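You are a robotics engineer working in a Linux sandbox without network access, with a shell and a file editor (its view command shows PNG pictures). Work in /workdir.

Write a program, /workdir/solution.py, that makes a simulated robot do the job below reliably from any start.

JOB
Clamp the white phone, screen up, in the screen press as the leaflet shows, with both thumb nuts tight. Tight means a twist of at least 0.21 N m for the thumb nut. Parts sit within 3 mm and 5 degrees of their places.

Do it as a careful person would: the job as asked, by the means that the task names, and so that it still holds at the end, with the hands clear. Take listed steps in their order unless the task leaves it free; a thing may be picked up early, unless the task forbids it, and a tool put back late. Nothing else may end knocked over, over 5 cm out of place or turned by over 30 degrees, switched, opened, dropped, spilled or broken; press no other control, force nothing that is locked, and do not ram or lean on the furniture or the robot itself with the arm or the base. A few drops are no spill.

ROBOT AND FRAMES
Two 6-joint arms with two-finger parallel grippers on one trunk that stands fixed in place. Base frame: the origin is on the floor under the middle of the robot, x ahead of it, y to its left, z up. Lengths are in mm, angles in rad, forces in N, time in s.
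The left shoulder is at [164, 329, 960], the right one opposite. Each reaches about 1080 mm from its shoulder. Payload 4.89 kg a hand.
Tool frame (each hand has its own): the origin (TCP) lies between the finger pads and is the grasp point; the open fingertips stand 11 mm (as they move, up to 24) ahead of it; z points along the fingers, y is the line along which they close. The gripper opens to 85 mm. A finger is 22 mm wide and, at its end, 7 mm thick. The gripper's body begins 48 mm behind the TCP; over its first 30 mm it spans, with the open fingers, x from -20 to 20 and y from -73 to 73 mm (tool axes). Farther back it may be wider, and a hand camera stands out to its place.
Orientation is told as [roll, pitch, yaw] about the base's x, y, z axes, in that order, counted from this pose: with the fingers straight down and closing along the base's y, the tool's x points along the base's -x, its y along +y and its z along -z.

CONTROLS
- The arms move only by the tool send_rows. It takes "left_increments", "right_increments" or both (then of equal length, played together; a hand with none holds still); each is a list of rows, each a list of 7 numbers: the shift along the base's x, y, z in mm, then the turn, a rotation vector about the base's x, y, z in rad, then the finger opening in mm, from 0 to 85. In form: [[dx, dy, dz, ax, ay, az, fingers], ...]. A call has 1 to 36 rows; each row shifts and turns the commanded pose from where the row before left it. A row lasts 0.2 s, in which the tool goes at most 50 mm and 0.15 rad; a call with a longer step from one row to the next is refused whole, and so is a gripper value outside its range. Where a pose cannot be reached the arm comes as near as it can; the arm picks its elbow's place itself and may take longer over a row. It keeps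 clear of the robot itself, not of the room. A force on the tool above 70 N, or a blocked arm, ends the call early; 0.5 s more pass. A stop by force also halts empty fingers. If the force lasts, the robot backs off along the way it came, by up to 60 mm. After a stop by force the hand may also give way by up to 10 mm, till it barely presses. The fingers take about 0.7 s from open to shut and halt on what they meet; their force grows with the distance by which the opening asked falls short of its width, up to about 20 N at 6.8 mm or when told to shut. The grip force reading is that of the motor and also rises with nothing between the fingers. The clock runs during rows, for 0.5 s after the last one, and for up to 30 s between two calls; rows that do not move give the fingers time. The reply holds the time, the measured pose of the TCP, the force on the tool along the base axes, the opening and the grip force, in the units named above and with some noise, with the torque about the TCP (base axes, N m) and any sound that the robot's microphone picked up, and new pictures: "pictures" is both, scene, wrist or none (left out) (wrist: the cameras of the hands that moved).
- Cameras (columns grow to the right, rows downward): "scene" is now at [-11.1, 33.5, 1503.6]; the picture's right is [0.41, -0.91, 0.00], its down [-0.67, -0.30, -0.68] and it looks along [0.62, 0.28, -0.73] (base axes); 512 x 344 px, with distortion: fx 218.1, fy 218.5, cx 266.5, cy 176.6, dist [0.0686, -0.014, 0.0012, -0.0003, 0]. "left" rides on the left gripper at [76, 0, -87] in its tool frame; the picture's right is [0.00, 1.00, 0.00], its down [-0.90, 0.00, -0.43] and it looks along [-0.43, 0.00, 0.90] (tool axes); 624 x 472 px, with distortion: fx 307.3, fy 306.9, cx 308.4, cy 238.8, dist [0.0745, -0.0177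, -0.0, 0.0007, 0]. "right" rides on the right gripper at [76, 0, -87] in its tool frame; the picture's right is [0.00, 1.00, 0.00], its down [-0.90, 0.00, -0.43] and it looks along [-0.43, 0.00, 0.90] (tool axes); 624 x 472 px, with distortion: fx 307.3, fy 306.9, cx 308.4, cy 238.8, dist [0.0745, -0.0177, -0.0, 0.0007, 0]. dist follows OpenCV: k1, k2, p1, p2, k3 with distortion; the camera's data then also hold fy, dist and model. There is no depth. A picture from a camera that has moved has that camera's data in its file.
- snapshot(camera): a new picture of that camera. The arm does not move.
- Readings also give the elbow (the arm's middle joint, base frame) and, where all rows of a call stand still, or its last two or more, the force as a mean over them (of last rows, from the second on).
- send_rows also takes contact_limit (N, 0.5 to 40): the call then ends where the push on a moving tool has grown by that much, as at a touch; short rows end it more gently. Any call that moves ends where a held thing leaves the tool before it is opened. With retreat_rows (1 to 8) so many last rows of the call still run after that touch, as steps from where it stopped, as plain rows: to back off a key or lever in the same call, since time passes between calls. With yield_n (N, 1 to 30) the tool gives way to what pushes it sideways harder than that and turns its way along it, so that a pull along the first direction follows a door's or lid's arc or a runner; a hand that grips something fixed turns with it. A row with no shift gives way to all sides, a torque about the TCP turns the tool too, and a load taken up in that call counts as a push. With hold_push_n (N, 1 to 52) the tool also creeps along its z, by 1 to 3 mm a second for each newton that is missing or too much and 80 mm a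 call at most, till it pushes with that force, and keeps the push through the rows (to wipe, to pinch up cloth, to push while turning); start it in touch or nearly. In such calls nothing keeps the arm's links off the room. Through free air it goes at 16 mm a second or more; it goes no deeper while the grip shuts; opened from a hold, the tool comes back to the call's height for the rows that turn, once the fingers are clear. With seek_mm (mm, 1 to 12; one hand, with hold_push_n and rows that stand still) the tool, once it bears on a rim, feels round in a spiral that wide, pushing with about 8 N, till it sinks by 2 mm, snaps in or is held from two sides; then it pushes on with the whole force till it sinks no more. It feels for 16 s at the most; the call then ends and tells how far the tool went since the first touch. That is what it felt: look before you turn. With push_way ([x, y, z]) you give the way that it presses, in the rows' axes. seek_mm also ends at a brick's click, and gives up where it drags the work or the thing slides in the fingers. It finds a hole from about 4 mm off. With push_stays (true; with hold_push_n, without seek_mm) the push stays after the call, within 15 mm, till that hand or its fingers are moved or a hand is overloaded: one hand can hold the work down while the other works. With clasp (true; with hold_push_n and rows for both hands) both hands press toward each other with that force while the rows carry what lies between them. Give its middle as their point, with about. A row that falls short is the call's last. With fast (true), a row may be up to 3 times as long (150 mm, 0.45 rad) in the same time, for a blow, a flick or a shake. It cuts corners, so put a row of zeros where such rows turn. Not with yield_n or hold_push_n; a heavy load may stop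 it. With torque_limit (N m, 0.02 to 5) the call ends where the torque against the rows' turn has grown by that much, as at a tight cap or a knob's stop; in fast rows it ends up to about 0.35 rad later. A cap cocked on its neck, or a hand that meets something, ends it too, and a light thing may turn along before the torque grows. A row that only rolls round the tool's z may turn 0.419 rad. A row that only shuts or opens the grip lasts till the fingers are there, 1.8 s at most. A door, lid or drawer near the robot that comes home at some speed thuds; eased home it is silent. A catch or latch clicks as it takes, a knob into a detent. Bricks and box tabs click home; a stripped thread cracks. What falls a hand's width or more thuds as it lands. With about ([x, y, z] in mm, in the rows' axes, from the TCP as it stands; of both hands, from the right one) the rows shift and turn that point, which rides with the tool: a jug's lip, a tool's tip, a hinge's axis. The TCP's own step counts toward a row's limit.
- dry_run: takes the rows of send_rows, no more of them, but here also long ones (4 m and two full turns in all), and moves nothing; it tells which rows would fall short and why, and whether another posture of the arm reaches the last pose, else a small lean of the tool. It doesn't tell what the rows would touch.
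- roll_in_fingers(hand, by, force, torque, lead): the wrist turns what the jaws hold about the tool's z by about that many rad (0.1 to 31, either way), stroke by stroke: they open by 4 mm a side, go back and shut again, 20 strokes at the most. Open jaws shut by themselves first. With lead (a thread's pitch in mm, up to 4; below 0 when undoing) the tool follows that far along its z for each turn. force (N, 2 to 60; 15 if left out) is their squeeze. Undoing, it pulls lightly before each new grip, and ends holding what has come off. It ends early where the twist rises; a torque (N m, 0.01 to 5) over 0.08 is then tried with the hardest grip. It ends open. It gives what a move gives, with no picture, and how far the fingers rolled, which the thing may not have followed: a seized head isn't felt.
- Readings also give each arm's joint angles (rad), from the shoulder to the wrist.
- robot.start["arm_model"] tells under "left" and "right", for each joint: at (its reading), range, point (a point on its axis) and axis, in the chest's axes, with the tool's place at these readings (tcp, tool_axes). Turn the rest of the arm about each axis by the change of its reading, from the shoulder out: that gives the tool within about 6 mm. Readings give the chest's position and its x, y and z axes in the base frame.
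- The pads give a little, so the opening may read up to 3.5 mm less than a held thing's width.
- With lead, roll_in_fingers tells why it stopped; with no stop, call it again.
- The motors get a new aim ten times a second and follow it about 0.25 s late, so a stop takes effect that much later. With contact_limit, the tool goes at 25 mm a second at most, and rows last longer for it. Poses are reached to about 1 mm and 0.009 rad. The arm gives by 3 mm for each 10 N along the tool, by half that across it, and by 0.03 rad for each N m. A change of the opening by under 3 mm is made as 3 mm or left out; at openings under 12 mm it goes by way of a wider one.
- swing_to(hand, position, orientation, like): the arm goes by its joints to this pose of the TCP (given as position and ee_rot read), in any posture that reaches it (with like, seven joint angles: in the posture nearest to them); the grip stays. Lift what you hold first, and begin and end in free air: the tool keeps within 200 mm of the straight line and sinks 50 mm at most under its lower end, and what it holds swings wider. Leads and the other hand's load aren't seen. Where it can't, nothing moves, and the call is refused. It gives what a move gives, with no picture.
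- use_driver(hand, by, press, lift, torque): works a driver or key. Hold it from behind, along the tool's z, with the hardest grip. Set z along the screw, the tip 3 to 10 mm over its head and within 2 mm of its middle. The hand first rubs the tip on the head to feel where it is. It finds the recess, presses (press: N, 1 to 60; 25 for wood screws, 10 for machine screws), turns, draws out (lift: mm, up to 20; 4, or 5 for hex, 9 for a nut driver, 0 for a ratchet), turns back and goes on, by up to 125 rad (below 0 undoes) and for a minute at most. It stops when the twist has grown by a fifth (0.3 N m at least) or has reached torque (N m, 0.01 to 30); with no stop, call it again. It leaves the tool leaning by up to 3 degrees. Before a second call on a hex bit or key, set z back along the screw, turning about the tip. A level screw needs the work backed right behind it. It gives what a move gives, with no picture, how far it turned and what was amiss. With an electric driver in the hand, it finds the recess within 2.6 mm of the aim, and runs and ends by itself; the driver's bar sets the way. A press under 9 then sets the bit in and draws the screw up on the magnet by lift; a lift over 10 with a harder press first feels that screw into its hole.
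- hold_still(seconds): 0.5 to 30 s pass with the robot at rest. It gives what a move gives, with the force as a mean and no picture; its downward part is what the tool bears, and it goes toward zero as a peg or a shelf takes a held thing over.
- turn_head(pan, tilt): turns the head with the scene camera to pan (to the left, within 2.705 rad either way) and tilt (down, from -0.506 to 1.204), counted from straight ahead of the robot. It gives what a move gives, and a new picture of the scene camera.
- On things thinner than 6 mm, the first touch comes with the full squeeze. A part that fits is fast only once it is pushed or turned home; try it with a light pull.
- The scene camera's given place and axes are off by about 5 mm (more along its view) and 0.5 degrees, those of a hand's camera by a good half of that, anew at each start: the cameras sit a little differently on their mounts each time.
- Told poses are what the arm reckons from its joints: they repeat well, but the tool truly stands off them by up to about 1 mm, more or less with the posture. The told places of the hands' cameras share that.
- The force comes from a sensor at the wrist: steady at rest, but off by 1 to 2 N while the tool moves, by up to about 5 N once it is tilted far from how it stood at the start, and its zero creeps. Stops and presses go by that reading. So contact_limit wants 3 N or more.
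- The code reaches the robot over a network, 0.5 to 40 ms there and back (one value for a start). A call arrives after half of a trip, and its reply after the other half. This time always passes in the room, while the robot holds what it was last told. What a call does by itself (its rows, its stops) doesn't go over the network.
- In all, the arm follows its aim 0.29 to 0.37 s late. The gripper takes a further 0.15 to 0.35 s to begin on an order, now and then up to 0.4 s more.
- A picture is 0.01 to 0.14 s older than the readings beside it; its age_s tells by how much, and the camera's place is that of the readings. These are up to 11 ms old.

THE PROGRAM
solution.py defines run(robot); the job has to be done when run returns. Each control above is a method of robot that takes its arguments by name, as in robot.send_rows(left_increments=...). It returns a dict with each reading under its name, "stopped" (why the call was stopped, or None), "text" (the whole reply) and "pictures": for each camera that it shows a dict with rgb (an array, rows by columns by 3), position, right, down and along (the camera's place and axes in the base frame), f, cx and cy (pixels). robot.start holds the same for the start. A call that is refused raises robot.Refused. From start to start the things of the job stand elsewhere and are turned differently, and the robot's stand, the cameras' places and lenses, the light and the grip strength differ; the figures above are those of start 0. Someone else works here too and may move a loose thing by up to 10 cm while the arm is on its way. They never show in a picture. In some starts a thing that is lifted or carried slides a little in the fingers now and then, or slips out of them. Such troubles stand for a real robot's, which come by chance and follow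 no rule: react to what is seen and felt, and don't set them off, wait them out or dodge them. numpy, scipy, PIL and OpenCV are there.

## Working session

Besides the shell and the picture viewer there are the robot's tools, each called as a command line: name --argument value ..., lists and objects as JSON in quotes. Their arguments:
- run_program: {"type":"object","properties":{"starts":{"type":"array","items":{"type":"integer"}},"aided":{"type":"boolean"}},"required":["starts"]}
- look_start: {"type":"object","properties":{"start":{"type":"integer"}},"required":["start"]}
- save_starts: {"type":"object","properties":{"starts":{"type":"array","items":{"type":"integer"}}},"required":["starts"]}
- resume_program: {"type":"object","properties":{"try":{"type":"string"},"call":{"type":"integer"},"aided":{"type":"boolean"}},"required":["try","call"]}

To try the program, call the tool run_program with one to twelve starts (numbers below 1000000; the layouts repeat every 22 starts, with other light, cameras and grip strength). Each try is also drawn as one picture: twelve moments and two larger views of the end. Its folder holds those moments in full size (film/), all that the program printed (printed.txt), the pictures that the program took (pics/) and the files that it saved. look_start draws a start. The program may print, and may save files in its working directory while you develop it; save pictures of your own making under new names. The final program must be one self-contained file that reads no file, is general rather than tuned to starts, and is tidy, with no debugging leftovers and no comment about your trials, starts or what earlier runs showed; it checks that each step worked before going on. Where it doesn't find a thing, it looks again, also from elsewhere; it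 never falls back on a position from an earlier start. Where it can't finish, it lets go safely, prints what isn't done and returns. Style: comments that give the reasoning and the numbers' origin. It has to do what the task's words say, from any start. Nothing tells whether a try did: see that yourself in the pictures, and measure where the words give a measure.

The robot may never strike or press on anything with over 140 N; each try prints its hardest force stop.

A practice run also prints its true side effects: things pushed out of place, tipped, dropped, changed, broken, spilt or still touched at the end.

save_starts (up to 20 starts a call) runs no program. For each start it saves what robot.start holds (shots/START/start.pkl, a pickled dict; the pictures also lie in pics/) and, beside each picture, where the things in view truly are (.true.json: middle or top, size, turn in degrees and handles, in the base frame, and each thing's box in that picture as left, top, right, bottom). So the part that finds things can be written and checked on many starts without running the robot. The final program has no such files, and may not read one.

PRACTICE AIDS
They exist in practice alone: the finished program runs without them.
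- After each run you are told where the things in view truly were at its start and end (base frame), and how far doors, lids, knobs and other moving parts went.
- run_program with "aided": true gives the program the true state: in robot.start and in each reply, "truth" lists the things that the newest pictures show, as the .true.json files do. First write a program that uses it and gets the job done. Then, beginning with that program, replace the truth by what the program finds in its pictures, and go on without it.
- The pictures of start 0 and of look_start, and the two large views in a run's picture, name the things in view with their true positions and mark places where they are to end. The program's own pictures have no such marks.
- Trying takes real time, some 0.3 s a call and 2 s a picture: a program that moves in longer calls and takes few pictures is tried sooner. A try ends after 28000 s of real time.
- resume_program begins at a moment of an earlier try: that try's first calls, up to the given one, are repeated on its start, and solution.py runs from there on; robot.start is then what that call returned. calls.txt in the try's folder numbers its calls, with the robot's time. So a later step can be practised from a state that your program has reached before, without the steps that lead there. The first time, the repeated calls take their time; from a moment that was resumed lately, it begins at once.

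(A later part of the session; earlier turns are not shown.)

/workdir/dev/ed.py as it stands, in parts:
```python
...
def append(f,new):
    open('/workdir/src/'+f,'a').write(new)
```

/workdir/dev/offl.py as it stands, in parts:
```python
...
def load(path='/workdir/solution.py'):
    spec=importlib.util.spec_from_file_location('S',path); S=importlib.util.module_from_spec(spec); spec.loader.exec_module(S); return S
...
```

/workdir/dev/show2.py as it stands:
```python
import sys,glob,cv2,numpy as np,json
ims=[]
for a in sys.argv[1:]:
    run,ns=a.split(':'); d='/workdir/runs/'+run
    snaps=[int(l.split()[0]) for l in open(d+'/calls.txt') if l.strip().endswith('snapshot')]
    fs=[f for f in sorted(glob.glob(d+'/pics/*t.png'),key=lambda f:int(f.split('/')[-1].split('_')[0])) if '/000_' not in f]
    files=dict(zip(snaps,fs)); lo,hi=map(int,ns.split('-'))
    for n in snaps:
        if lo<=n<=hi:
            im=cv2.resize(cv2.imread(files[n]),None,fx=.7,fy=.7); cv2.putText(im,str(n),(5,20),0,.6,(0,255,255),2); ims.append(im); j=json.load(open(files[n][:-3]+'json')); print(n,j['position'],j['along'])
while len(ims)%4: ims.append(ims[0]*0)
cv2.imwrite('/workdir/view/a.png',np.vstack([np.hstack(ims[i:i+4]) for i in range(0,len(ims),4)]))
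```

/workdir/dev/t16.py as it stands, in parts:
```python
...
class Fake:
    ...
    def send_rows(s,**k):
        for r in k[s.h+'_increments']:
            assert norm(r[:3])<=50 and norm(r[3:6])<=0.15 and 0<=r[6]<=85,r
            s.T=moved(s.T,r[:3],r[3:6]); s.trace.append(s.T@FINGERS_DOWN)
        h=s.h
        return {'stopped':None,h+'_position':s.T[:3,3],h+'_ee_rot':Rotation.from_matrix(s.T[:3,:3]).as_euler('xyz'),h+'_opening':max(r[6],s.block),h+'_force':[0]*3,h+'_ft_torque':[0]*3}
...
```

run_program --starts '[324,325,326,327,328,329,330,331,332,333,334,345]'

```text
start 324: the program ran to its end; ended at 1160 s after 514 calls; force stops 0; side effects: none; picture: runs/049_start324/film.png
truly, at the start (base frame, mm): green pad middle [909.0, -83.0, 744.0], turned -126.0 degrees; white phone middle [762.0, -90.0, 745.0], turned 43.0 degrees; red pad middle [891.0, -470.0, 744.0], turned 114.0 degrees; pressure plate middle [729.0, -390.0, 748.0], turned -91.0 degrees; bridge bar middle [641.0, -430.0, 745.0], turned 106.0 degrees; thumb nut middle [793.0, -363.0, 747.0], turned 87.0 degrees; thumb nut middle [699.0, -235.0, 747.0], turned 46.0 degrees; cleaning tray middle [800.0, 135.0, 754.0], turned -90.0 degrees
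truly, at the end (base frame, mm): green pad middle [868.0, -265.0, 756.0], turned -90.0 degrees; white phone middle [868.0, -265.0, 765.0], turned 90.0 degrees; red pad middle [868.0, -266.0, 773.0], turned 90.0 degrees; pressure plate middle [868.0, -266.0, 785.0], turned -90.0 degrees; bridge bar middle [868.0, -266.0, 798.0], turned 90.0 degrees; thumb nut middle [868.0, -175.0, 810.0], turned -59.0 degrees; thumb nut middle [868.0, -355.0, 811.0], turned -74.0 degrees; microfibre cloth middle [823.0, 445.0, 742.0], its own corners [[644.0, 577.0, 741.0], [687.0, 268.0, 741.0], [1002.0, 316.0, 741.0], [957.0, 617.0, 741.0]], 99% lying open
fitting the pressure plate: the pressure plate is not where it was; trying again
The second thumb nut bore 0.46 N m.
The first thumb nut bore 0.44 N m.
The second thumb nut bore 0.45 N m.
The first thumb nut bore 0.39 N m.
The second thumb nut bore 0.32 N m.
The first thumb nut bore 0.30 N m.
The phone is clamped and both thumb nuts are tight.

start 325: the program ran to its end; ended at 1114 s after 440 calls; force stops 0; side effects: none; picture: runs/049_start325/film.png
truly, at the start (base frame, mm): green pad middle [942.0, -10.0, 744.0], turned 115.0 degrees; white phone middle [799.0, -12.0, 745.0], turned -90.0 degrees; red pad middle [941.0, -438.0, 744.0], turned 97.0 degrees; pressure plate middle [813.0, -478.0, 748.0], turned -95.0 degrees; bridge bar middle [686.0, -112.0, 745.0], turned -85.0 degrees; thumb nut middle [942.0, -249.0, 747.0], turned 154.0 degrees; thumb nut middle [946.0, -158.0, 747.0], turned -35.0 degrees; cleaning tray middle [800.0, 185.0, 754.0], turned -90.0 degrees
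truly, at the end (base frame, mm): green pad middle [868.0, -215.0, 756.0], turned 90.0 degrees; white phone middle [868.0, -215.0, 765.0], turned -90.0 degrees; red pad middle [868.0, -215.0, 773.0], turned 90.0 degrees; pressure plate middle [868.0, -216.0, 785.0], turned -90.0 degrees; bridge bar middle [867.0, -216.0, 798.0], turned -90.0 degrees; thumb nut middle [868.0, -305.0, 811.0], turned -163.0 degrees; thumb nut middle [868.0, -125.0, 811.0], turned -41.0 degrees; microfibre cloth middle [823.0, 495.0, 742.0], its own corners [[644.0, 627.0, 741.0], [687.0, 318.0, 741.0], [1002.0, 366.0, 741.0], [957.0, 667.0, 741.0]], 99% lying open
fitting the green pad: the fingers did not get the green pad; trying again
fitting the green pad: stopped in row 3 (right hand): the held thing left the tool; the commanded pose is now the measured one; trying again
fitting the green pad: the fingers did not get the green pad; trying again
fitting the green pad: stopped in row 3 (right hand): the held thing left the tool; the commanded pose is now the measured one; trying again
fitting the bridge bar: stopped in row 6 (right hand): the held thing left the tool; the commanded pose is now the measured one; trying again
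The second thumb nut bore 0.42 N m.
The first thumb nut bore 0.53 N m.
The second thumb nut bore 0.52 N m.
The first thumb nut bore 0.55 N m.
The second thumb nut bore 0.37 N m.
The first thumb nut bore 0.27 N m.
The phone is clamped and both thumb nuts are tight.

start 326: the program ran to its end; ended at 1061 s after 437 calls; force stops 0; side effects: none; picture: runs/049_start326/film.png
truly, at the start (base frame, mm): green pad middle [937.0, -43.0, 744.0], turned 137.0 degrees; white phone middle [762.0, -69.0, 745.0], turned -141.0 degrees; red pad middle [865.0, -454.0, 744.0], turned 82.0 degrees; pressure plate middle [725.0, -325.0, 748.0], turned -90.0 degrees; bridge bar middle [635.0, -229.0, 745.0], turned -92.0 degrees; thumb nut middle [694.0, -191.0, 747.0], turned 93.0 degrees; thumb nut middle [736.0, -444.0, 747.0], turned 15.0 degrees; cleaning tray middle [800.0, 185.0, 754.0], turned -90.0 degrees
truly, at the end (base frame, mm): green pad middle [868.0, -215.0, 756.0], turned 90.0 degrees; white phone middle [868.0, -215.0, 765.0], turned -90.0 degrees; red pad middle [867.0, -215.0, 773.0], turned 90.0 degrees; pressure plate middle [868.0, -215.0, 785.0], turned -90.0 degrees; bridge bar middle [868.0, -214.0, 798.0], turned -90.0 degrees; thumb nut middle [868.0, -125.0, 811.0], turned 53.0 degrees; thumb nut middle [868.0, -305.0, 811.0], turned 82.0 degrees; swab tube middle [718.0, 730.0, 779.0], turned -90.0 degrees; microfibre cloth middle [823.0, 495.0, 742.0], its own corners [[644.0, 627.0, 741.0], [687.0, 318.0, 741.0], [1002.0, 366.0, 741.0], [957.0, 667.0, 741.0]], 99% lying open; dust brush middle [708.0, 815.0, 781.0], turned -90.0 degrees
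The second thumb nut bore 0.43 N m.
The first thumb nut bore 0.44 N m.
The second thumb nut bore 0.45 N m.
The first thumb nut bore 0.50 N m.
The second thumb nut bore 0.28 N m.
The first thumb nut bore 0.30 N m.
The phone is clamped and both thumb nuts are tight.

start 327: the program ran to its end; ended at 946 s after 384 calls; force stops 0; side effects: none; picture: runs/049_start327/film.png
truly, at the start (base frame, mm): green pad middle [941.0, -117.0, 744.0], turned 82.0 degrees; white phone middle [762.0, -134.0, 745.0], turned -95.0 degrees; red pad middle [909.0, -525.0, 744.0], turned -95.0 degrees; pressure plate middle [687.0, -510.0, 748.0], turned -3.0 degrees; bridge bar middle [727.0, -355.0, 745.0], turned -80.0 degrees; thumb nut middle [654.0, -197.0, 747.0], turned -88.0 degrees; cleaning tray middle [800.0, 85.0, 754.0], turned -90.0 degrees
truly, at the end (base frame, mm): green pad middle [868.0, -315.0, 756.0], turned 90.0 degrees; white phone middle [868.0, -315.0, 765.0], turned -90.0 degrees; red pad middle [868.0, -315.0, 773.0], turned -90.0 degrees; pressure plate middle [868.0, -315.0, 785.0], turned 90.0 degrees; bridge bar middle [869.0, -315.0, 798.0], turned -90.0 degrees; thumb nut middle [868.0, -405.0, 810.0], turned 170.0 degrees; thumb nut middle [868.0, -225.0, 811.0], turned -67.0 degrees; microfibre cloth middle [823.0, 395.0, 742.0], its own corners [[644.0, 527.0, 741.0], [687.0, 218.0, 741.0], [1002.0, 266.0, 741.0], [957.0, 567.0, 741.0]], 99% lying open
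fitting the phone: the phone is not where it was; trying again
The second thumb nut bore 0.54 N m.
The first thumb nut bore 0.44 N m.
The second thumb nut bore 0.43 N m.
The first thumb nut bore 0.42 N m.
The second thumb nut bore 0.32 N m.
The first thumb nut bore 0.32 N m.
The phone is clamped and both thumb nuts are tight.

start 328: the program ran to its end; ended at 964 s after 407 calls; force stops 0; side effects: none; picture: runs/049_start328/film.png
truly, at the start (base frame, mm): green pad middle [961.0, -18.0, 744.0], turned -89.0 degrees; white phone middle [824.0, -29.0, 745.0], turned -73.0 degrees; red pad middle [893.0, -388.0, 744.0], turned 161.0 degrees; pressure plate middle [741.0, -269.0, 748.0], turned -73.0 degrees; bridge bar middle [651.0, -264.0, 745.0], turned -97.0 degrees; thumb nut middle [940.0, -239.0, 747.0], turned 40.0 degrees; thumb nut middle [727.0, -129.0, 747.0], turned -38.0 degrees; cleaning tray middle [800.0, 185.0, 754.0], turned -90.0 degrees
truly, at the end (base frame, mm): green pad middle [868.0, -215.0, 756.0], turned -90.0 degrees; white phone middle [869.0, -215.0, 765.0], turned -90.0 degrees; red pad middle [868.0, -216.0, 773.0], turned 90.0 degrees; pressure plate middle [868.0, -215.0, 785.0], turned -90.0 degrees; bridge bar middle [868.0, -215.0, 798.0], turned -90.0 degrees; thumb nut middle [868.0, -125.0, 811.0], turned 172.0 degrees; thumb nut middle [868.0, -305.0, 810.0], turned -121.0 degrees; microfibre cloth middle [823.0, 495.0, 742.0], its own corners [[644.0, 627.0, 741.0], [687.0, 318.0, 741.0], [1002.0, 366.0, 741.0], [957.0, 667.0, 741.0]], 99% lying open
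fitting the green pad: stopped in row 9 (right hand): the held thing left the tool; the commanded pose is now the measured one; trying again
The second thumb nut bore 0.45 N m.
The first thumb nut bore 0.43 N m.
The second thumb nut bore 0.54 N m.
The first thumb nut bore 0.49 N m.
The second thumb nut bore 0.27 N m.
The first thumb nut bore 0.32 N m.
The phone is clamped and both thumb nuts are tight.

start 329: the program ran to its end; ended at 1127 s after 444 calls; force stops 0; side effects: none; picture: runs/049_start329/film.png
truly, at the start (base frame, mm): green pad middle [918.0, -30.0, 744.0], turned 119.0 degrees; white phone middle [753.0, -36.0, 745.0], turned -166.0 degrees; red pad middle [941.0, -394.0, 744.0], turned 123.0 degrees; pressure plate middle [687.0, -414.0, 748.0], turned 37.0 degrees; bridge bar middle [694.0, -240.0, 745.0], turned -130.0 degrees; thumb nut middle [803.0, -234.0, 747.0], turned -8.0 degrees; thumb nut middle [815.0, -453.0, 747.0], turned -6.0 degrees
truly, at the end (base frame, mm): green pad middle [868.0, -215.0, 756.0], turned 90.0 degrees; white phone middle [868.0, -215.0, 765.0], turned -90.0 degrees; red pad middle [868.0, -215.0, 773.0], turned 90.0 degrees; pressure plate middle [869.0, -215.0, 785.0], turned 90.0 degrees; bridge bar middle [868.0, -215.0, 798.0], turned -91.0 degrees; thumb nut middle [868.0, -305.0, 811.0], turned 50.0 degrees; thumb nut middle [868.0, -125.0, 811.0], turned 26.0 degrees; microfibre cloth middle [823.0, 495.0, 742.0], its own corners [[644.0, 627.0, 741.0], [687.0, 318.0, 741.0], [1002.0, 366.0, 741.0], [957.0, 667.0, 741.0]], 99% lying open
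fitting the phone: the phone is not where it was; trying again
fitting the phone: stopped in row 10 (right hand): the held thing left the tool; the commanded pose is now the measured one; trying again
The second thumb nut bore 0.47 N m.
The first thumb nut bore 0.42 N m.
The second thumb nut bore 0.53 N m.
The first thumb nut bore 0.50 N m.
The second thumb nut bore 0.38 N m.
The first thumb nut bore 0.29 N m.
The phone is clamped and both thumb nuts are tight.

start 330: the program ran to its end; ended at 1092 s after 501 calls; force stops 0; side effects: none; picture: runs/049_start330/film.png
truly, at the start (base frame, mm): green pad middle [687.0, 661.0, 744.0], turned -145.0 degrees; white phone middle [466.0, 522.0, 745.0], turned -93.0 degrees; red pad middle [879.0, 296.0, 744.0], turned 134.0 degrees; pressure plate middle [810.0, 207.0, 748.0], turned 121.0 degrees; bridge bar middle [625.0, 282.0, 745.0], turned 135.0 degrees; thumb nut middle [582.0, 571.0, 747.0], turned -17.0 degrees; thumb nut middle [593.0, 448.0, 747.0], turned 5.0 degrees; cleaning tray middle [399.0, 732.0, 754.0], turned -45.0 degrees
truly, at the end (base frame, mm): green pad middle [731.0, 497.0, 756.0], turned 135.0 degrees; white phone middle [731.0, 497.0, 765.0], turned -45.0 degrees; red pad middle [731.0, 497.0, 773.0], turned 135.0 degrees; pressure plate middle [731.0, 497.0, 785.0], turned 135.0 degrees; bridge bar middle [731.0, 497.0, 798.0], turned 135.0 degrees; thumb nut middle [667.0, 561.0, 811.0], turned 0.0 degrees; thumb nut middle [794.0, 433.0, 811.0], turned 86.0 degrees
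fitting the pressure plate: the pressure plate is not where it was; trying again
The second thumb nut bore 0.43 N m.
The first thumb nut bore 0.43 N m.
The second thumb nut bore 0.40 N m.
The first thumb nut bore 0.45 N m.
The second thumb nut bore 0.30 N m.
The first thumb nut bore 0.34 N m.
The phone is clamped and both thumb nuts are tight.

start 331: the program ran to its end; ended at 1048 s after 406 calls; force stops 0; side effects: none; picture: runs/049_start331/film.png
truly, at the start (base frame, mm): green pad middle [849.0, 2.0, 744.0], turned -23.0 degrees; white phone middle [714.0, -61.0, 745.0], turned 93.0 degrees; red pad middle [820.0, -464.0, 744.0], turned 172.0 degrees; pressure plate middle [762.0, -302.0, 748.0], turned 123.0 degrees; bridge bar middle [642.0, -211.0, 745.0], turned 96.0 degrees; thumb nut middle [952.0, -103.0, 747.0], turned -47.0 degrees; thumb nut middle [739.0, -171.0, 747.0], turned 139.0 degrees; cleaning tray middle [800.0, 185.0, 754.0], turned -90.0 degrees
truly, at the end (base frame, mm): green pad middle [868.0, -216.0, 756.0], turned -90.0 degrees; white phone middle [868.0, -214.0, 765.0], turned 90.0 degrees; red pad middle [868.0, -215.0, 773.0], turned -90.0 degrees; pressure plate middle [868.0, -215.0, 785.0], turned 90.0 degrees; bridge bar middle [868.0, -215.0, 798.0], turned 90.0 degrees; thumb nut middle [868.0, -125.0, 811.0], turned -27.0 degrees; thumb nut middle [868.0, -305.0, 811.0], turned 136.0 degrees; microfibre cloth middle [823.0, 495.0, 742.0], its own corners [[644.0, 627.0, 741.0], [687.0, 318.0, 741.0], [1002.0, 366.0, 741.0], [957.0, 667.0, 741.0]], 99% lying open; swab tube middle [718.0, 730.0, 779.0], turned -90.0 degrees; dust brush middle [708.0, 815.0, 781.0], turned -90.0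 degrees
The second thumb nut bore 0.44 N m.
The first thumb nut bore 0.44 N m.
The second thumb nut bore 0.42 N m.
The first thumb nut bore 0.44 N m.
The second thumb nut bore 0.38 N m.
The first thumb nut bore 0.31 N m.
The phone is clamped and both thumb nuts are tight.

start 332: the program ran to its end; ended at 915 s after 359 calls; force stops 0; side effects: none; picture: runs/049_start332/film.png
truly, at the start (base frame, mm): green pad middle [902.0, -67.0, 744.0], turned 87.0 degrees; white phone middle [763.0, -53.0, 745.0], turned -7.0 degrees; red pad middle [873.0, -447.0, 744.0], turned -102.0 degrees; pressure plate middle [708.0, -492.0, 748.0], turned -160.0 degrees; bridge bar middle [681.0, -316.0, 745.0], turned -86.0 degrees; thumb nut middle [654.0, -68.0, 747.0], turned -126.0 degrees; thumb nut middle [734.0, -238.0, 747.0], turned -173.0 degrees; cleaning tray middle [800.0, 135.0, 754.0], turned -90.0 degrees
truly, at the end (base frame, mm): green pad middle [868.0, -265.0, 756.0], turned 90.0 degrees; white phone middle [868.0, -265.0, 765.0], turned -90.0 degrees; red pad middle [869.0, -265.0, 773.0], turned -90.0 degrees; pressure plate middle [869.0, -264.0, 785.0], turned -90.0 degrees; bridge bar middle [868.0, -265.0, 798.0], turned -90.0 degrees; thumb nut middle [868.0, -355.0, 810.0], turned -179.0 degrees; thumb nut middle [868.0, -175.0, 811.0], turned -65.0 degrees; microfibre cloth middle [823.0, 445.0, 742.0], its own corners [[644.0, 577.0, 741.0], [687.0, 268.0, 741.0], [1002.0, 316.0, 741.0], [957.0, 617.0, 741.0]], 99% lying open
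The second thumb nut bore 0.46 N m.
The first thumb nut bore 0.42 N m.
The second thumb nut bore 0.46 N m.
The first thumb nut bore 0.42 N m.
The second thumb nut bore 0.33 N m.
The first thumb nut bore 0.28 N m.
The phone is clamped and both thumb nuts are tight.

start 333: the program ran to its end; ended at 1214 s after 635 calls; force stops 0; side effects: none; picture: runs/049_start333/film.png
truly, at the start (base frame, mm): green pad middle [923.0, -48.0, 744.0], turned -172.0 degrees; white phone middle [723.0, -116.0, 745.0], turned -89.0 degrees; red pad middle [848.0, -401.0, 744.0], turned -80.0 degrees; pressure plate middle [727.0, -296.0, 748.0], turned -90.0 degrees; bridge bar middle [652.0, -288.0, 745.0], turned -86.0 degrees; thumb nut middle [946.0, -408.0, 747.0], turned -175.0 degrees; thumb nut middle [938.0, -248.0, 747.0], turned -50.0 degrees; cleaning tray middle [800.0, 185.0, 754.0], turned -90.0 degrees
truly, at the end (base frame, mm): green pad middle [869.0, -216.0, 756.0], turned 90.0 degrees; white phone middle [869.0, -215.0, 765.0], turned -90.0 degrees; red pad middle [868.0, -216.0, 773.0], turned -90.0 degrees; pressure plate middle [868.0, -215.0, 785.0], turned -90.0 degrees; bridge bar middle [868.0, -215.0, 798.0], turned -90.0 degrees; thumb nut middle [868.0, -305.0, 811.0], turned -112.0 degrees; thumb nut middle [868.0, -125.0, 811.0], turned -52.0 degrees; swab tube middle [718.0, 730.0, 779.0], turned -90.0 degrees; microfibre cloth middle [823.0, 495.0, 742.0], its own corners [[644.0, 627.0, 741.0], [687.0, 318.0, 741.0], [1002.0, 366.0, 741.0], [957.0, 667.0, 741.0]], 99% lying open
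The second thumb nut bore 0.35 N m.
The first thumb nut bore 0.31 N m.
The second thumb nut bore 0.30 N m.
The first thumb nut bore 0.31 N m.
The second thumb nut bore 0.27 N m.
The first thumb nut bore 0.29 N m.
The phone is clamped and both thumb nuts are tight.

start 334: the program ran to its end; ended at 1214 s after 449 calls; force stops 0; side effects: none; picture: runs/049_start334/film.png
truly, at the start (base frame, mm): green pad middle [877.0, -30.0, 744.0], turned -87.0 degrees; white phone middle [725.0, -156.0, 745.0], turned -83.0 degrees; red pad middle [871.0, -452.0, 744.0], turned 133.0 degrees; pressure plate middle [732.0, -421.0, 748.0], turned 108.0 degrees; bridge bar middle [644.0, -87.0, 745.0], turned -98.0 degrees; thumb nut middle [966.0, -184.0, 747.0], turned 62.0 degrees; thumb nut middle [980.0, -133.0, 747.0], turned 98.0 degrees; cleaning tray middle [800.0, 185.0, 754.0], turned -90.0 degrees
truly, at the end (base frame, mm): green pad middle [868.0, -216.0, 756.0], turned -90.0 degrees; white phone middle [868.0, -215.0, 764.0], turned -90.0 degrees; red pad middle [868.0, -214.0, 773.0], turned 90.0 degrees; pressure plate middle [868.0, -215.0, 785.0], turned 89.0 degrees; bridge bar middle [869.0, -214.0, 798.0], turned -90.0 degrees; thumb nut middle [868.0, -125.0, 811.0], turned -58.0 degrees; thumb nut middle [868.0, -305.0, 809.0], turned 74.0 degrees; microfibre cloth middle [823.0, 495.0, 742.0], its own corners [[644.0, 627.0, 741.0], [687.0, 318.0, 741.0], [1002.0, 366.0, 741.0], [957.0, 667.0, 741.0]], 99% lying open; swab tube middle [718.0, 730.0, 779.0], turned -90.0 degrees; dust brush middle [708.0, 815.0, 781.0], turned -90.0 degrees
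fitting the green pad: the green pad is not where it was; trying again
The second thumb nut bore 0.58 N m.
The first thumb nut bore 0.46 N m.
The second thumb nut bore 0.58 N m.
The first thumb nut bore 0.49 N m.
The second thumb nut bore 0.32 N m.
The first thumb nut bore 0.46 N m.
The phone is clamped and both thumb nuts are tight.

start 345: the program ran to its end; ended at 1336 s after 665 calls; force stops 0; side effects: none; picture: runs/049_start345/film.png
truly, at the start (base frame, mm): green pad middle [583.0, 611.0, 744.0], turned 42.0 degrees; white phone middle [558.0, 474.0, 745.0], turned 136.0 degrees; red pad middle [817.0, 269.0, 744.0], turned -51.0 degrees; pressure plate middle [670.0, 356.0, 748.0], turned -49.0 degrees; bridge bar middle [634.0, 286.0, 745.0], turned 135.0 degrees; thumb nut middle [436.0, 466.0, 747.0], turned 169.0 degrees; thumb nut middle [769.0, 572.0, 747.0], turned -90.0 degrees; cleaning tray middle [399.0, 732.0, 754.0], turned -45.0 degrees
truly, at the end (base frame, mm): green pad middle [731.0, 497.0, 756.0], turned -45.0 degrees; white phone middle [731.0, 497.0, 765.0], turned 135.0 degrees; red pad middle [731.0, 497.0, 773.0], turned -45.0 degrees; pressure plate middle [731.0, 497.0, 785.0], turned -45.0 degrees; bridge bar middle [731.0, 497.0, 798.0], turned 135.0 degrees; thumb nut middle [794.0, 433.0, 811.0], turned -97.0 degrees; thumb nut middle [667.0, 561.0, 811.0], turned -92.0 degrees
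fitting the phone: stopped in row 8 (left hand): the held thing left the tool; the commanded pose is now the measured one; trying again
fitting the phone: stopped in row 6 (left hand): the held thing left the tool; the commanded pose is now the measured one; trying again
The second thumb nut bore 0.38 N m.
The first thumb nut bore 0.33 N m.
The second thumb nut bore 0.35 N m.
The first thumb nut bore 0.32 N m.
The second thumb nut bore 0.29 N m.
The first thumb nut bore 0.26 N m.
The phone is clamped and both thumb nuts are tight.
```

```bash
cd /workdir && python3 dev/show2.py 049_start325:18-110 && cp view/a.png view/b.png; sed -n 18,100p runs/049_start325/calls.txt | tr '\n' ';'; timeout 500 python3 dev/t41.py 12 | cut -c1-200; cat > dev/t49.py <<'EOF'
import pickle,glob,cv2,numpy as np,sys
ims=[]
for c in sorted(glob.glob(f'cache/{sys.argv[1]}_*.pkl')):
    d=pickle.load(open(c,'rb')); n=[n for k,n in d['seen'] if k=='phone'][-1]
    im=cv2.imread(d['files'][n])[90:290,140:480].copy(); cv2.putText(im,c[10:-4],(5,20),0,.6,(0,255,255),2); ims.append(im)
cv2.imwrite('/workdir/view/a.png',np.vstack([np.hstack(ims[i:i+4]) for i in range(0,len(ims),4)]))
EOF
python3 dev/t49.py 049
```

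```text
19 [821.4, -9.9, 925.8] [0.6749, 0.0053, -0.7379]
28 [814.4, -30.7, 944.3] [0.5205, 0.001, -0.8539]
30 [866.0, -144.6, 924.2] [0.1764, 0.654, -0.7356]
33 [835.4, 77.3, 923.2] [0.2989, -0.6201, -0.7253]
35 [860.7, 37.7, 881.9] [0.211, -0.3764, -0.9021]
44 [797.0, -29.8, 936.1] [0.5992, 0.0022, -0.8006]
46 [864.3, 40.0, 881.6] [0.2206, -0.3775, -0.8994]
57 [802.3, -26.4, 936.3] [0.6007, -0.002, -0.7995]
66 [816.4, -33.8, 945.0] [0.5193, 0.0059, -0.8545]
68 [866.6, -146.8, 925.1] [0.1814, 0.653, -0.7353]
71 [836.9, 74.5, 924.2] [0.3025, -0.6176, -0.726]
73 [833.3, 72.4, 850.4] [0.3769, -0.6074, -0.6993]
82 [830.8, 70.7, 850.3] [0.393, -0.5951, -0.7009]
84 [865.8, -91.4, 872.1] [0.0108, -0.7125, -0.7016]
86 [865.9, -91.5, 863.4] [0.011, -0.7126, -0.7015]
93 [807.6, -217.1, 964.8] [0.4287, 0.0063, -0.9034]
95 [738.4, -10.6, 952.9] [0.4274, -0.0045, -0.904]
97 [795.3, -90.3, 878.1] [0.0168, 0.4404, -0.8976]
105 [798.4, -89.0, 879.9] [-0.0026, 0.4343, -0.9008]
107 [866.8, -291.0, 900.1] [0.0004, 0.4329, -0.9015]
110 [868.1, -291.4, 890.5] [-0.0067, 0.4365, -0.8996]
18 57.3 s send_rows;19 57.3 s snapshot;20 60.3 s send_rows;21 64.0 s send_rows;22 67.1 s send_rows;23 70.2 s send_rows;24 71.3 s send_rows;25 72.8 s send_rows;26 74.7 s send_rows;27 78.8 s send_rows;28 78.8 s snapshot;29 85.2 s send_rows;30 85.2 s snapshot;31 93.3 s send_rows;32 95.0 s send_rows;33 95.0 s snapshot;34 103.4 s send_rows;35 103.4 s snapshot;36 105.0 s send_rows;37 106.3 s send_rows;38 108.1 s send_rows;39 109.6 s send_rows;40 110.7 s send_rows;41 112.1 s send_rows;42 113.7 s send_rows;43 118.4 s send_rows;44 118.4 s snapshot;45 123.5 s send_rows;46 123.5 s snapshot;47 125.0 s send_rows;48 126.2 s send_rows;49 127.3 s send_rows;50 128.4 s send_rows;51 130.3 s send_rows;52 131.8 s send_rows;53 133.0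 s send_rows;54 134.4 s send_rows;55 136.0 s send_rows;56 140.7 s send_rows;57 140.7 s snapshot;58 143.7 s send_rows;59 147.0 s send_rows;60 150.1 s send_rows;61 152.0 s send_rows;62 153.0 s send_rows;63 154.5 s send_rows;64 156.4 s send_rows;65 160.0 s send_rows;66 160.0 s snapshot;67 166.4 s send_rows;68 166.4 s snapshot;69 174.4 s send_rows;70 176.1 s send_rows;71 176.1 s snapshot;72 184.8 s send_rows;73 184.8 s snapshot;74 186.4 s send_rows;75 187.9 s send_rows;76 189.0 s send_rows;77 190.1 s send_rows;78 191.7 s send_rows;79 193.2 s send_rows;80 194.1 s send_rows;81 195.9 s send_rows;82 196.0 s snapshot;83 202.7 s send_rows;84 202.7 s snapshot;85 204.2 s send_rows;86 204.3 s snapshot;87 205.8 s send_rows;88 208.5 s send_rows;89 209.8 s send_rows;90 211.3 s send_rows;91 213.0 s send_rows;92 219.4 s send_rows;93 219.4 s snapshot;94 223.8 s send_rows;95 223.8 s snapshot;96 229.4 s send_rows;97 229.4 s snapshot;98 230.8 s send_rows;99 232.0 s send_rows;100 233.1 s send_rows;136
049_start345 [('green pad', 44), ('phone', 108), ('red pad', 131), ('pressure plate', 155), ('bridge bar', 183)]
049_start334 [('green pad', 51), ('phone', 76), ('red pad', 98), ('pressure plate', 123), ('bridge bar', 150)]
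049_start333 [('green pad', 44), ('phone', 68), ('red pad', 90), ('pressure plate', 114), ('bridge bar', 140)]
049_start332 [('green pad', 41), ('phone', 69), ('red pad', 93), ('pressure plate', 115), ('bridge bar', 140)]
049_start331 [('green pad', 42), ('phone', 78), ('red pad', 136), ('pressure plate', 159), ('bridge bar', 183)]
049_start330 [('green pad', 41), ('phone', 64), ('red pad', 87), ('pressure plate', 121), ('bridge bar', 145)]
049_start329 [('green pad', 62), ('phone', 117), ('red pad', 140), ('pressure plate', 164), ('bridge bar', 189)]
049_start328 [('green pad', 63), ('phone', 86), ('red pad', 113), ('pressure plate', 136), ('bridge bar', 161)]
049_start327 [('green pad', 41), ('phone', 75), ('red pad', 101), ('pressure plate', 127), ('bridge bar', 152)]
049_start326 [('green pad', 60), ('phone', 83), ('red pad', 109), ('pressure plate', 133), ('bridge bar', 156)]
049_start325 [('green pad', 93), ('phone', 117), ('red pad', 141), ('pressure plate', 165), ('bridge bar', 209)]
049_start324 [('green pad', 41), ('phone', 66), ('red pad', 93), ('pressure plate', 123), ('bridge bar', 147)]
```

View /workdir/view/b.png

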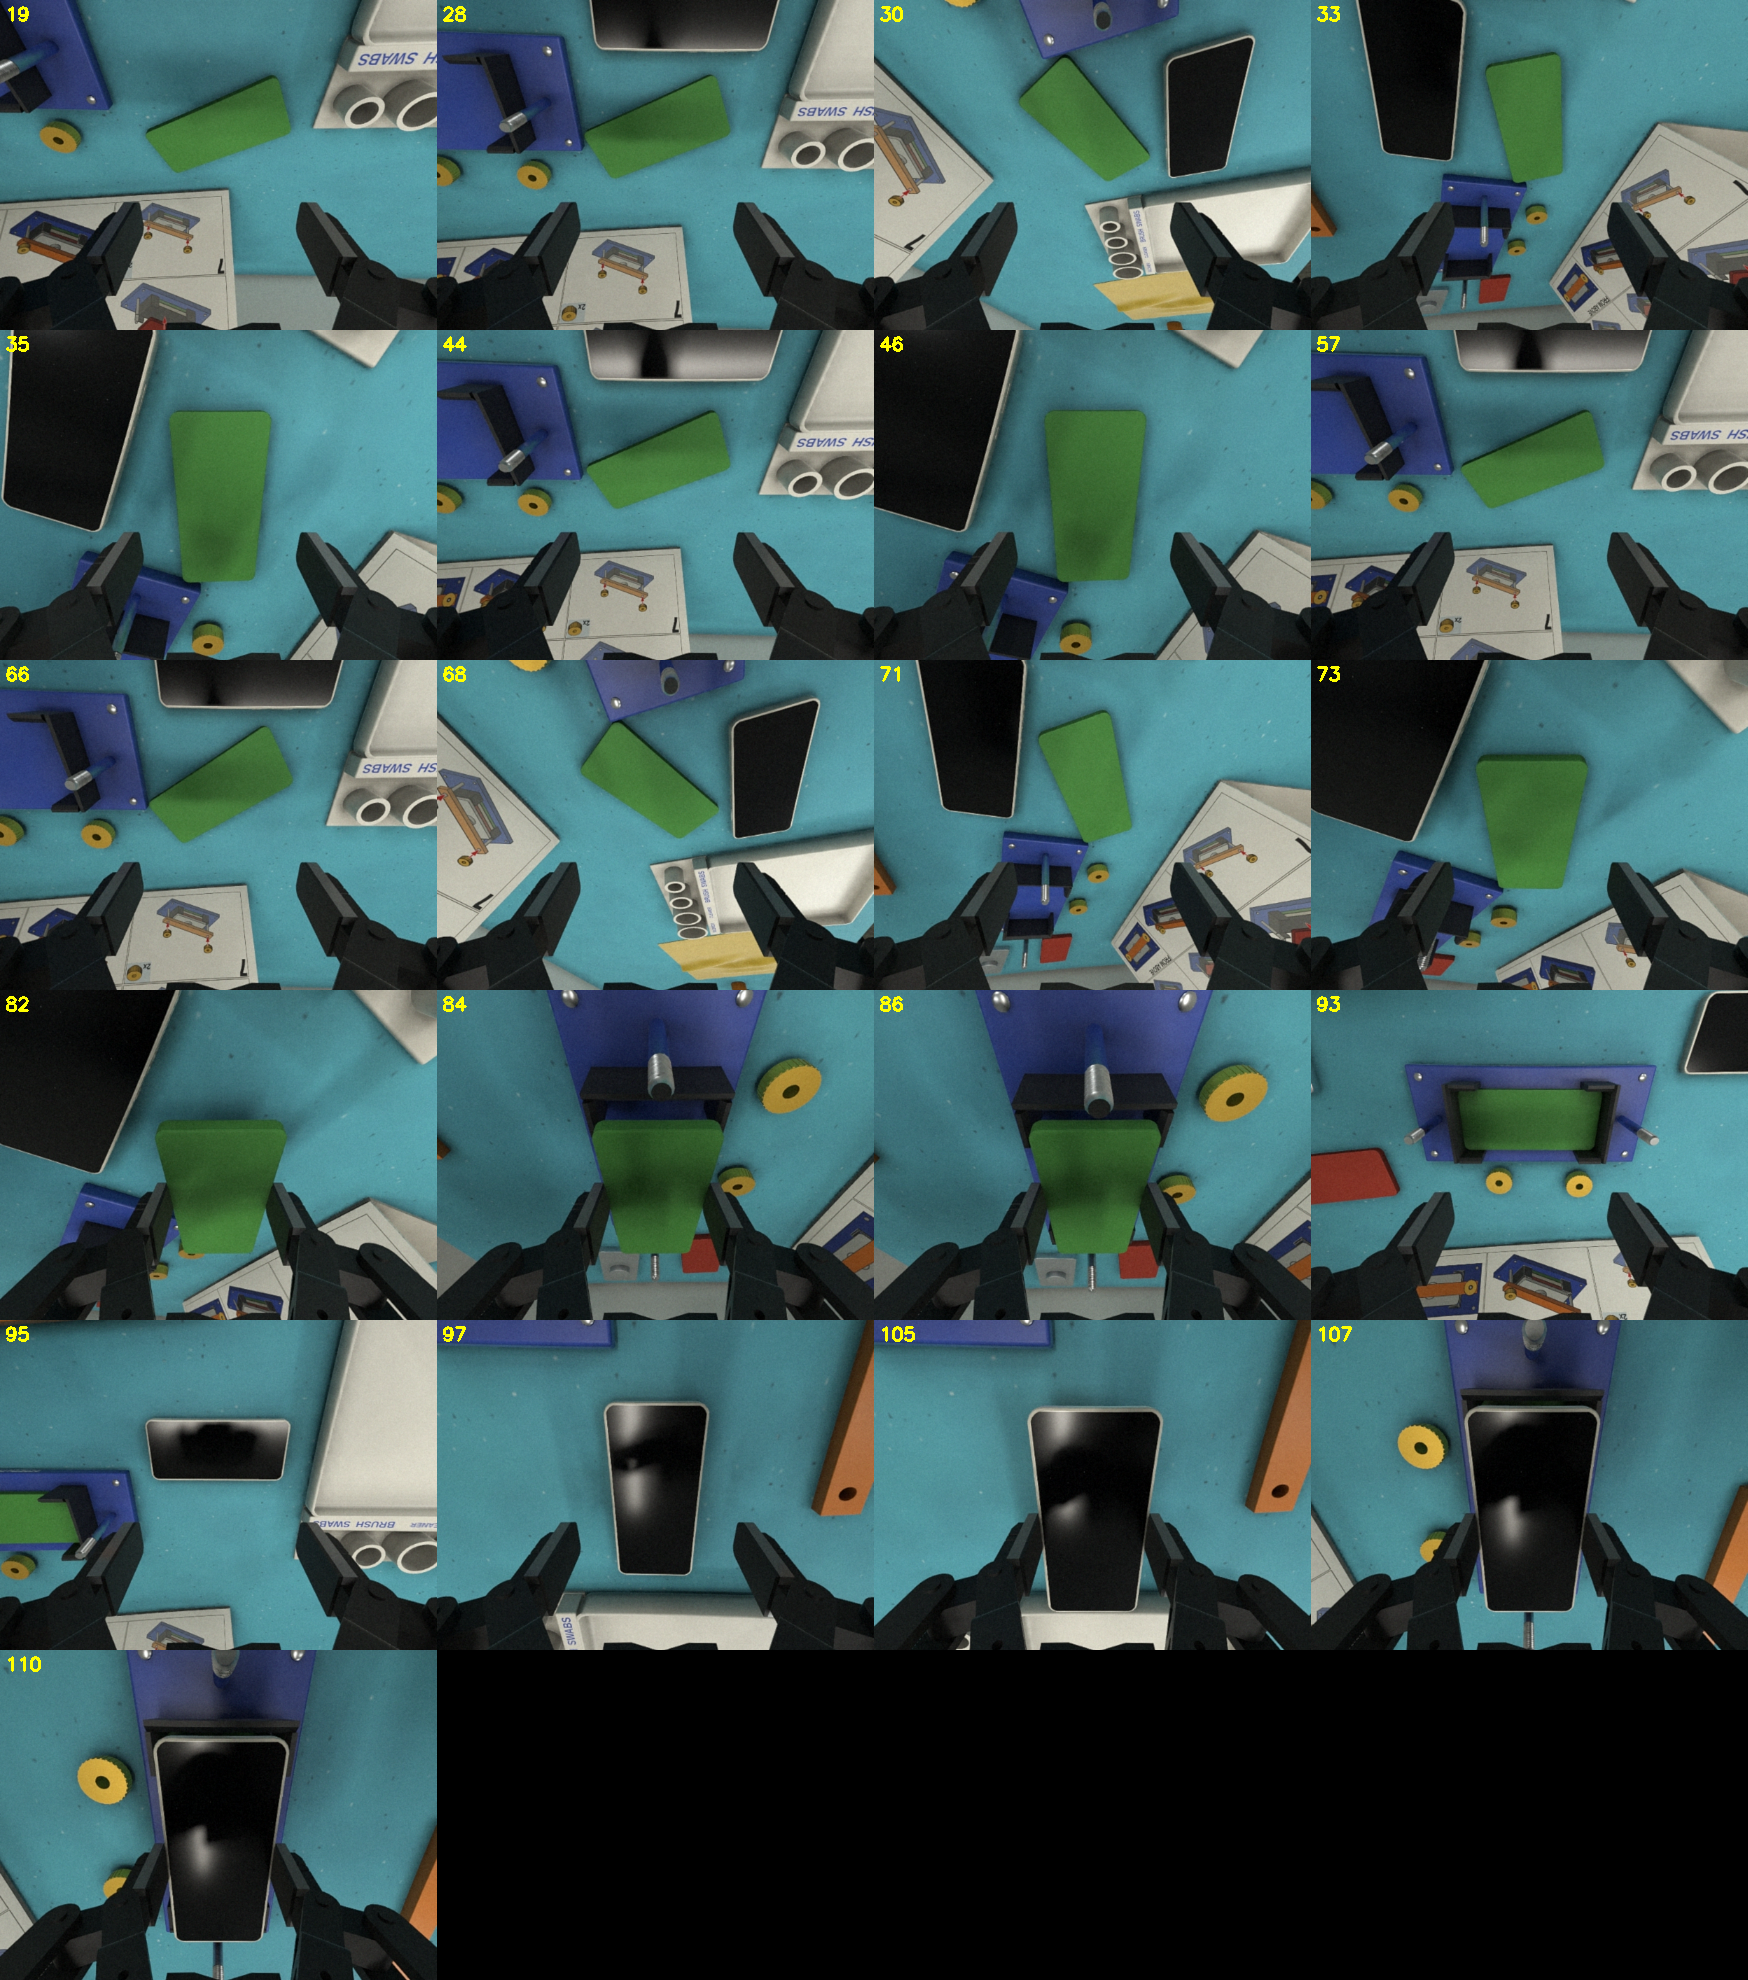

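View /workdir/view/a.png

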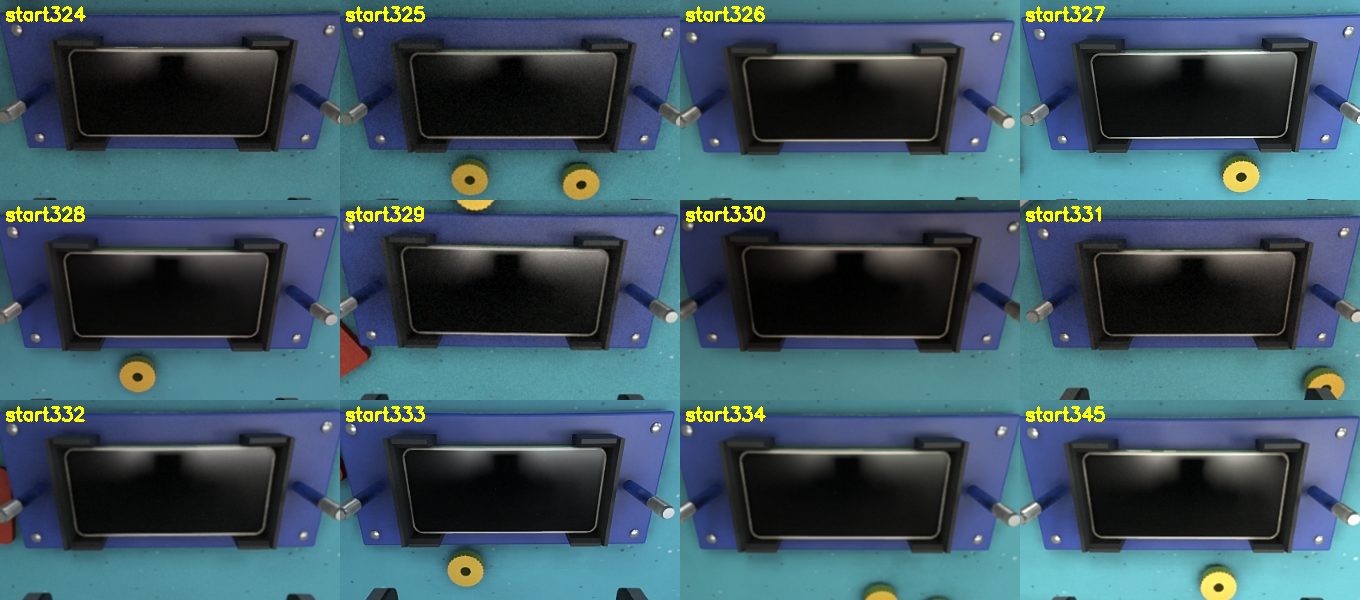

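```bash
cd /workdir && cat > solution.py <<'EOF'
def show(tag,o): print(tag,o.get('stopped'),o['right_position'],o['right_ee_rot'],'F',o['right_force'],'T',o['right_ft_torque'],o['right_opening'],o['right_finger_force'],o['clock'])
def run(robot):
    show('start',robot.start); print(robot.start['text'][:400])
    robot.snapshot(camera='right')
    show('still',robot.hold_still(seconds=1))
EOF
```

```text
(no output)
```

resume_program --try "049_start325" --call 39

```text
start 325: the program ran to its end; ended at 111 s after 2 calls; force stops 0; side effects: sp low pad is still touched; picture: runs/050_start325/film.png
truly, at the start (base frame, mm): green pad middle [942.0, -10.0, 744.0], turned 115.0 degrees; white phone middle [799.0, -12.0, 745.0], turned -90.0 degrees; red pad middle [941.0, -438.0, 744.0], turned 97.0 degrees; pressure plate middle [813.0, -478.0, 748.0], turned -95.0 degrees; bridge bar middle [686.0, -112.0, 745.0], turned -85.0 degrees; thumb nut middle [942.0, -249.0, 747.0], turned 154.0 degrees; thumb nut middle [946.0, -158.0, 747.0], turned -35.0 degrees; cleaning tray middle [800.0, 185.0, 754.0], turned -90.0 degrees
truly, at the end (base frame, mm): green pad middle [904.0, -27.0, 745.0], turned 115.0 degrees; white phone middle [799.0, -12.0, 745.0], turned -90.0 degrees; red pad middle [941.0, -438.0, 744.0], turned 97.0 degrees; pressure plate middle [813.0, -478.0, 748.0], turned -95.0 degrees; bridge bar middle [686.0, -112.0, 745.0], turned -85.0 degrees; thumb nut middle [942.0, -249.0, 747.0], turned 154.0 degrees; thumb nut middle [946.0, -158.0, 747.0], turned -35.0 degrees; cleaning tray middle [800.0, 185.0, 754.0], turned -90.0 degrees; leaflet middle [1141.0, -196.0, 873.0], turned -85.0 degrees; lab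 stool middle [894.0, 17.0, 280.0], turned 20.0 degrees; microfibre cloth middle [823.0, 495.0, 742.0], its own corners [[644.0, 627.0, 741.0], [687.0, 318.0, 741.0], [1002.0, 366.0, 741.0], [957.0, 667.0, 741.0]], 99% lying open
start None [897.4, -29.7, 767.0] [0.066, -0.002, -1.143] F [-4.4, -2.1, 6.4] T [0.1, -0.15, 0.01] 48.3 4.8 109.6
clock: 109.6
left_position: [572.8, 487.9, 1022.5]
left_ee_rot: [0.002, 0.002, 0.799]
left_force: [-0.1, -0.2, 0.1]
left_mean force: [-0.19, -0.14, 0.06]
left_ft_torque: [0.02, -0.02, 0.01]
left_opening: 85.0
left_finger_force: 0.0
left_joint angles: [-0.393, 0.065, 0.0, 1.817, 1.878, 1.571, 0.407]
left_elbow: [88.0, 424.0, 1384.3]
right_position: [897.4, -29.7, 767.0]
right_ee_rot: [0.066, -0.002
still None [897.4, -29.7, 767.0] [0.066, -0.002, -1.143] F [-4.4, -1.8, 6.1] T [0.05, -0.14, -0.02] 48.3 4.9 111.2
```

resume_program --try "049_start325" --call 40

```text
start 325: the program ran to its end; ended at 112 s after 2 calls; force stops 0; side effects: none; picture: runs/051_start325/film.png
truly, at the start (base frame, mm): green pad middle [942.0, -10.0, 744.0], turned 115.0 degrees; white phone middle [799.0, -12.0, 745.0], turned -90.0 degrees; red pad middle [941.0, -438.0, 744.0], turned 97.0 degrees; pressure plate middle [813.0, -478.0, 748.0], turned -95.0 degrees; bridge bar middle [686.0, -112.0, 745.0], turned -85.0 degrees; thumb nut middle [942.0, -249.0, 747.0], turned 154.0 degrees; thumb nut middle [946.0, -158.0, 747.0], turned -35.0 degrees; cleaning tray middle [800.0, 185.0, 754.0], turned -90.0 degrees
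truly, at the end (base frame, mm): green pad middle [904.0, -27.0, 744.0], turned 114.0 degrees; white phone middle [799.0, -12.0, 745.0], turned -90.0 degrees; bridge bar middle [686.0, -112.0, 745.0], turned -85.0 degrees; thumb nut middle [942.0, -249.0, 747.0], turned 154.0 degrees; thumb nut middle [946.0, -158.0, 747.0], turned -35.0 degrees; cleaning tray middle [800.0, 185.0, 754.0], turned -90.0 degrees; leaflet middle [1141.0, -196.0, 873.0], turned -85.0 degrees; swab tube middle [718.0, 730.0, 779.0], turned -90.0 degrees; microfibre cloth middle [823.0, 495.0, 742.0], its own corners [[644.0, 627.0, 741.0], [687.0, 318.0, 741.0], [1002.0, 366.0, 741.0], [957.0, 667.0, 741.0]], 99% lying open; lab stool middle [894.0, 17.0, 280.0], turned 20.0 degrees; dust brush middle [708.0, 815.0, 781.0], turned -90.0 degrees; air blower middle [838.0, 735.0, 792.0], turned -90.0 degrees
start stopped in row 3 (right hand): the held thing left the tool; the commanded pose is now the measured one [894.9, -30.5, 792.4] [0.06, -0.002, -1.143] F [0.0, 0.1, -0.3] T [-0.01, 0.0, -0.02] 47.2 0.0 110.7
clock: 110.7
left_position: [573.1, 488.0, 1022.3]
left_ee_rot: [0.002, 0.002, 0.799]
left_force: [-0.4, -0.2, 0.2]
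left_ft_torque: [0.02, -0.05, 0.01]
left_opening: 85.0
left_finger_force: 0.0
left_joint angles: [-0.393, 0.065, 0.0, 1.817, 1.878, 1.571, 0.407]
left_elbow: [87.9, 424.0, 1384.0]
right_position: [894.9, -30.5, 792.4]
right_ee_rot: [0.06, -0.002, -1.143]
right_force: [0.0, 0.1, -0.3]
still None [895.0, -30.5, 792.6] [0.06, -0.002, -1.143] F [0.4, -0.1, -0.5] T [0.02, 0.06, -0.02] 47.2 0.0 112.2
```

resume_program --try "049_start325" --call 38

```text
start 325: the program ran to its end; ended at 110 s after 2 calls; force stops 0; side effects: none; picture: runs/052_start325/film.png
truly, at the start (base frame, mm): green pad middle [942.0, -10.0, 744.0], turned 115.0 degrees; white phone middle [799.0, -12.0, 745.0], turned -90.0 degrees; red pad middle [941.0, -438.0, 744.0], turned 97.0 degrees; pressure plate middle [813.0, -478.0, 748.0], turned -95.0 degrees; bridge bar middle [686.0, -112.0, 745.0], turned -85.0 degrees; thumb nut middle [942.0, -249.0, 747.0], turned 154.0 degrees; thumb nut middle [946.0, -158.0, 747.0], turned -35.0 degrees; cleaning tray middle [800.0, 185.0, 754.0], turned -90.0 degrees
truly, at the end (base frame, mm): green pad middle [899.0, -30.0, 744.0], turned 114.0 degrees; white phone middle [799.0, -12.0, 745.0], turned -90.0 degrees; red pad middle [941.0, -438.0, 744.0], turned 97.0 degrees; pressure plate middle [813.0, -478.0, 748.0], turned -95.0 degrees; bridge bar middle [686.0, -112.0, 745.0], turned -85.0 degrees; thumb nut middle [942.0, -249.0, 747.0], turned 154.0 degrees; thumb nut middle [946.0, -158.0, 747.0], turned -35.0 degrees; cleaning tray middle [800.0, 185.0, 754.0], turned -90.0 degrees; leaflet middle [1141.0, -196.0, 873.0], turned -85.0 degrees; lab stool middle [894.0, 17.0, 280.0], turned 20.0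 degrees; microfibre cloth middle [823.0, 495.0, 742.0], its own corners [[644.0, 627.0, 741.0], [687.0, 318.0, 741.0], [1002.0, 366.0, 741.0], [957.0, 667.0, 741.0]], 99% lying open
start None [897.2, -29.6, 763.4] [0.06, -0.002, -1.143] F [0.0, -0.2, 0.1] T [0.03, -0.01, 0.02] 71.0 0.0 108.1
clock: 108.1
left_position: [573.1, 488.0, 1022.3]
left_ee_rot: [0.002, 0.002, 0.799]
left_force: [-0.2, -0.2, 0.1]
left_ft_torque: [0.02, -0.02, 0.0]
left_opening: 85.0
left_finger_force: 0.0
left_joint angles: [-0.393, 0.065, 0.0, 1.817, 1.878, 1.571, 0.407]
left_elbow: [87.9, 424.0, 1384.0]
right_position: [897.2, -29.6, 763.4]
right_ee_rot: [0.06, -0.002, -1.143]
right_force: [0.0, -0.2, 0.1]

still None [897.2, -29.6, 763.4] [0.06, -0.002, -1.143] F [-0.3, -0.3, 0.2] T [0.04, -0.04, 0.02] 71.0 0.0 109.7
```

```bash
cd /workdir && cat > solution.py <<'EOF'
def show(tag,o): print(tag,o.get('stopped'),o['right_position'],o['right_ee_rot'],'F',o['right_force'],'T',o['right_ft_torque'],o['right_opening'],o['right_finger_force'],o['clock'])
def run(robot):
    show('shut',robot.send_rows(right_increments=[[0,0,0,0,0,0,0]]))
    robot.snapshot(camera='right')
EOF
ls runs/050_start325/pics
```

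```text
055_right.json
055_right.png
```

resume_program --try "049_start325" --call 38

```text
start 325: the program ran to its end; ended at 110 s after 2 calls; force stops 0; side effects: sp low pad is still touched; picture: runs/053_start325/film.png
truly, at the start (base frame, mm): green pad middle [942.0, -10.0, 744.0], turned 115.0 degrees; white phone middle [799.0, -12.0, 745.0], turned -90.0 degrees; red pad middle [941.0, -438.0, 744.0], turned 97.0 degrees; pressure plate middle [813.0, -478.0, 748.0], turned -95.0 degrees; bridge bar middle [686.0, -112.0, 745.0], turned -85.0 degrees; thumb nut middle [942.0, -249.0, 747.0], turned 154.0 degrees; thumb nut middle [946.0, -158.0, 747.0], turned -35.0 degrees; cleaning tray middle [800.0, 185.0, 754.0], turned -90.0 degrees
truly, at the end (base frame, mm): green pad middle [918.0, -21.0, 745.0], turned 115.0 degrees; white phone middle [799.0, -12.0, 745.0], turned -90.0 degrees; bridge bar middle [686.0, -112.0, 745.0], turned -85.0 degrees; thumb nut middle [942.0, -249.0, 747.0], turned 154.0 degrees; thumb nut middle [946.0, -158.0, 747.0], turned -35.0 degrees; cleaning tray middle [800.0, 185.0, 754.0], turned -90.0 degrees; leaflet middle [1141.0, -196.0, 873.0], turned -85.0 degrees; swab tube middle [718.0, 730.0, 779.0], turned -90.0 degrees; lab stool middle [894.0, 17.0, 280.0], turned 20.0 degrees; microfibre cloth middle [823.0, 495.0, 742.0], its own corners [[644.0, 627.0, 741.0], [687.0, 318.0, 741.0], [1002.0, 366.0, 741.0], [957.0, 667.0, 741.0]], 99% lying open; dust brush middle [708.0, 815.0, 781.0], turned -90.0 degrees; air blower middle [838.0, 735.0, 792.0], turned -90.0 degrees
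shut None [897.4, -29.7, 772.5] [0.08, -0.002, -1.141] F [-8.8, -4.6, 14.8] T [0.24, -0.44, 0.01] 16.8 45.0 110.0
```

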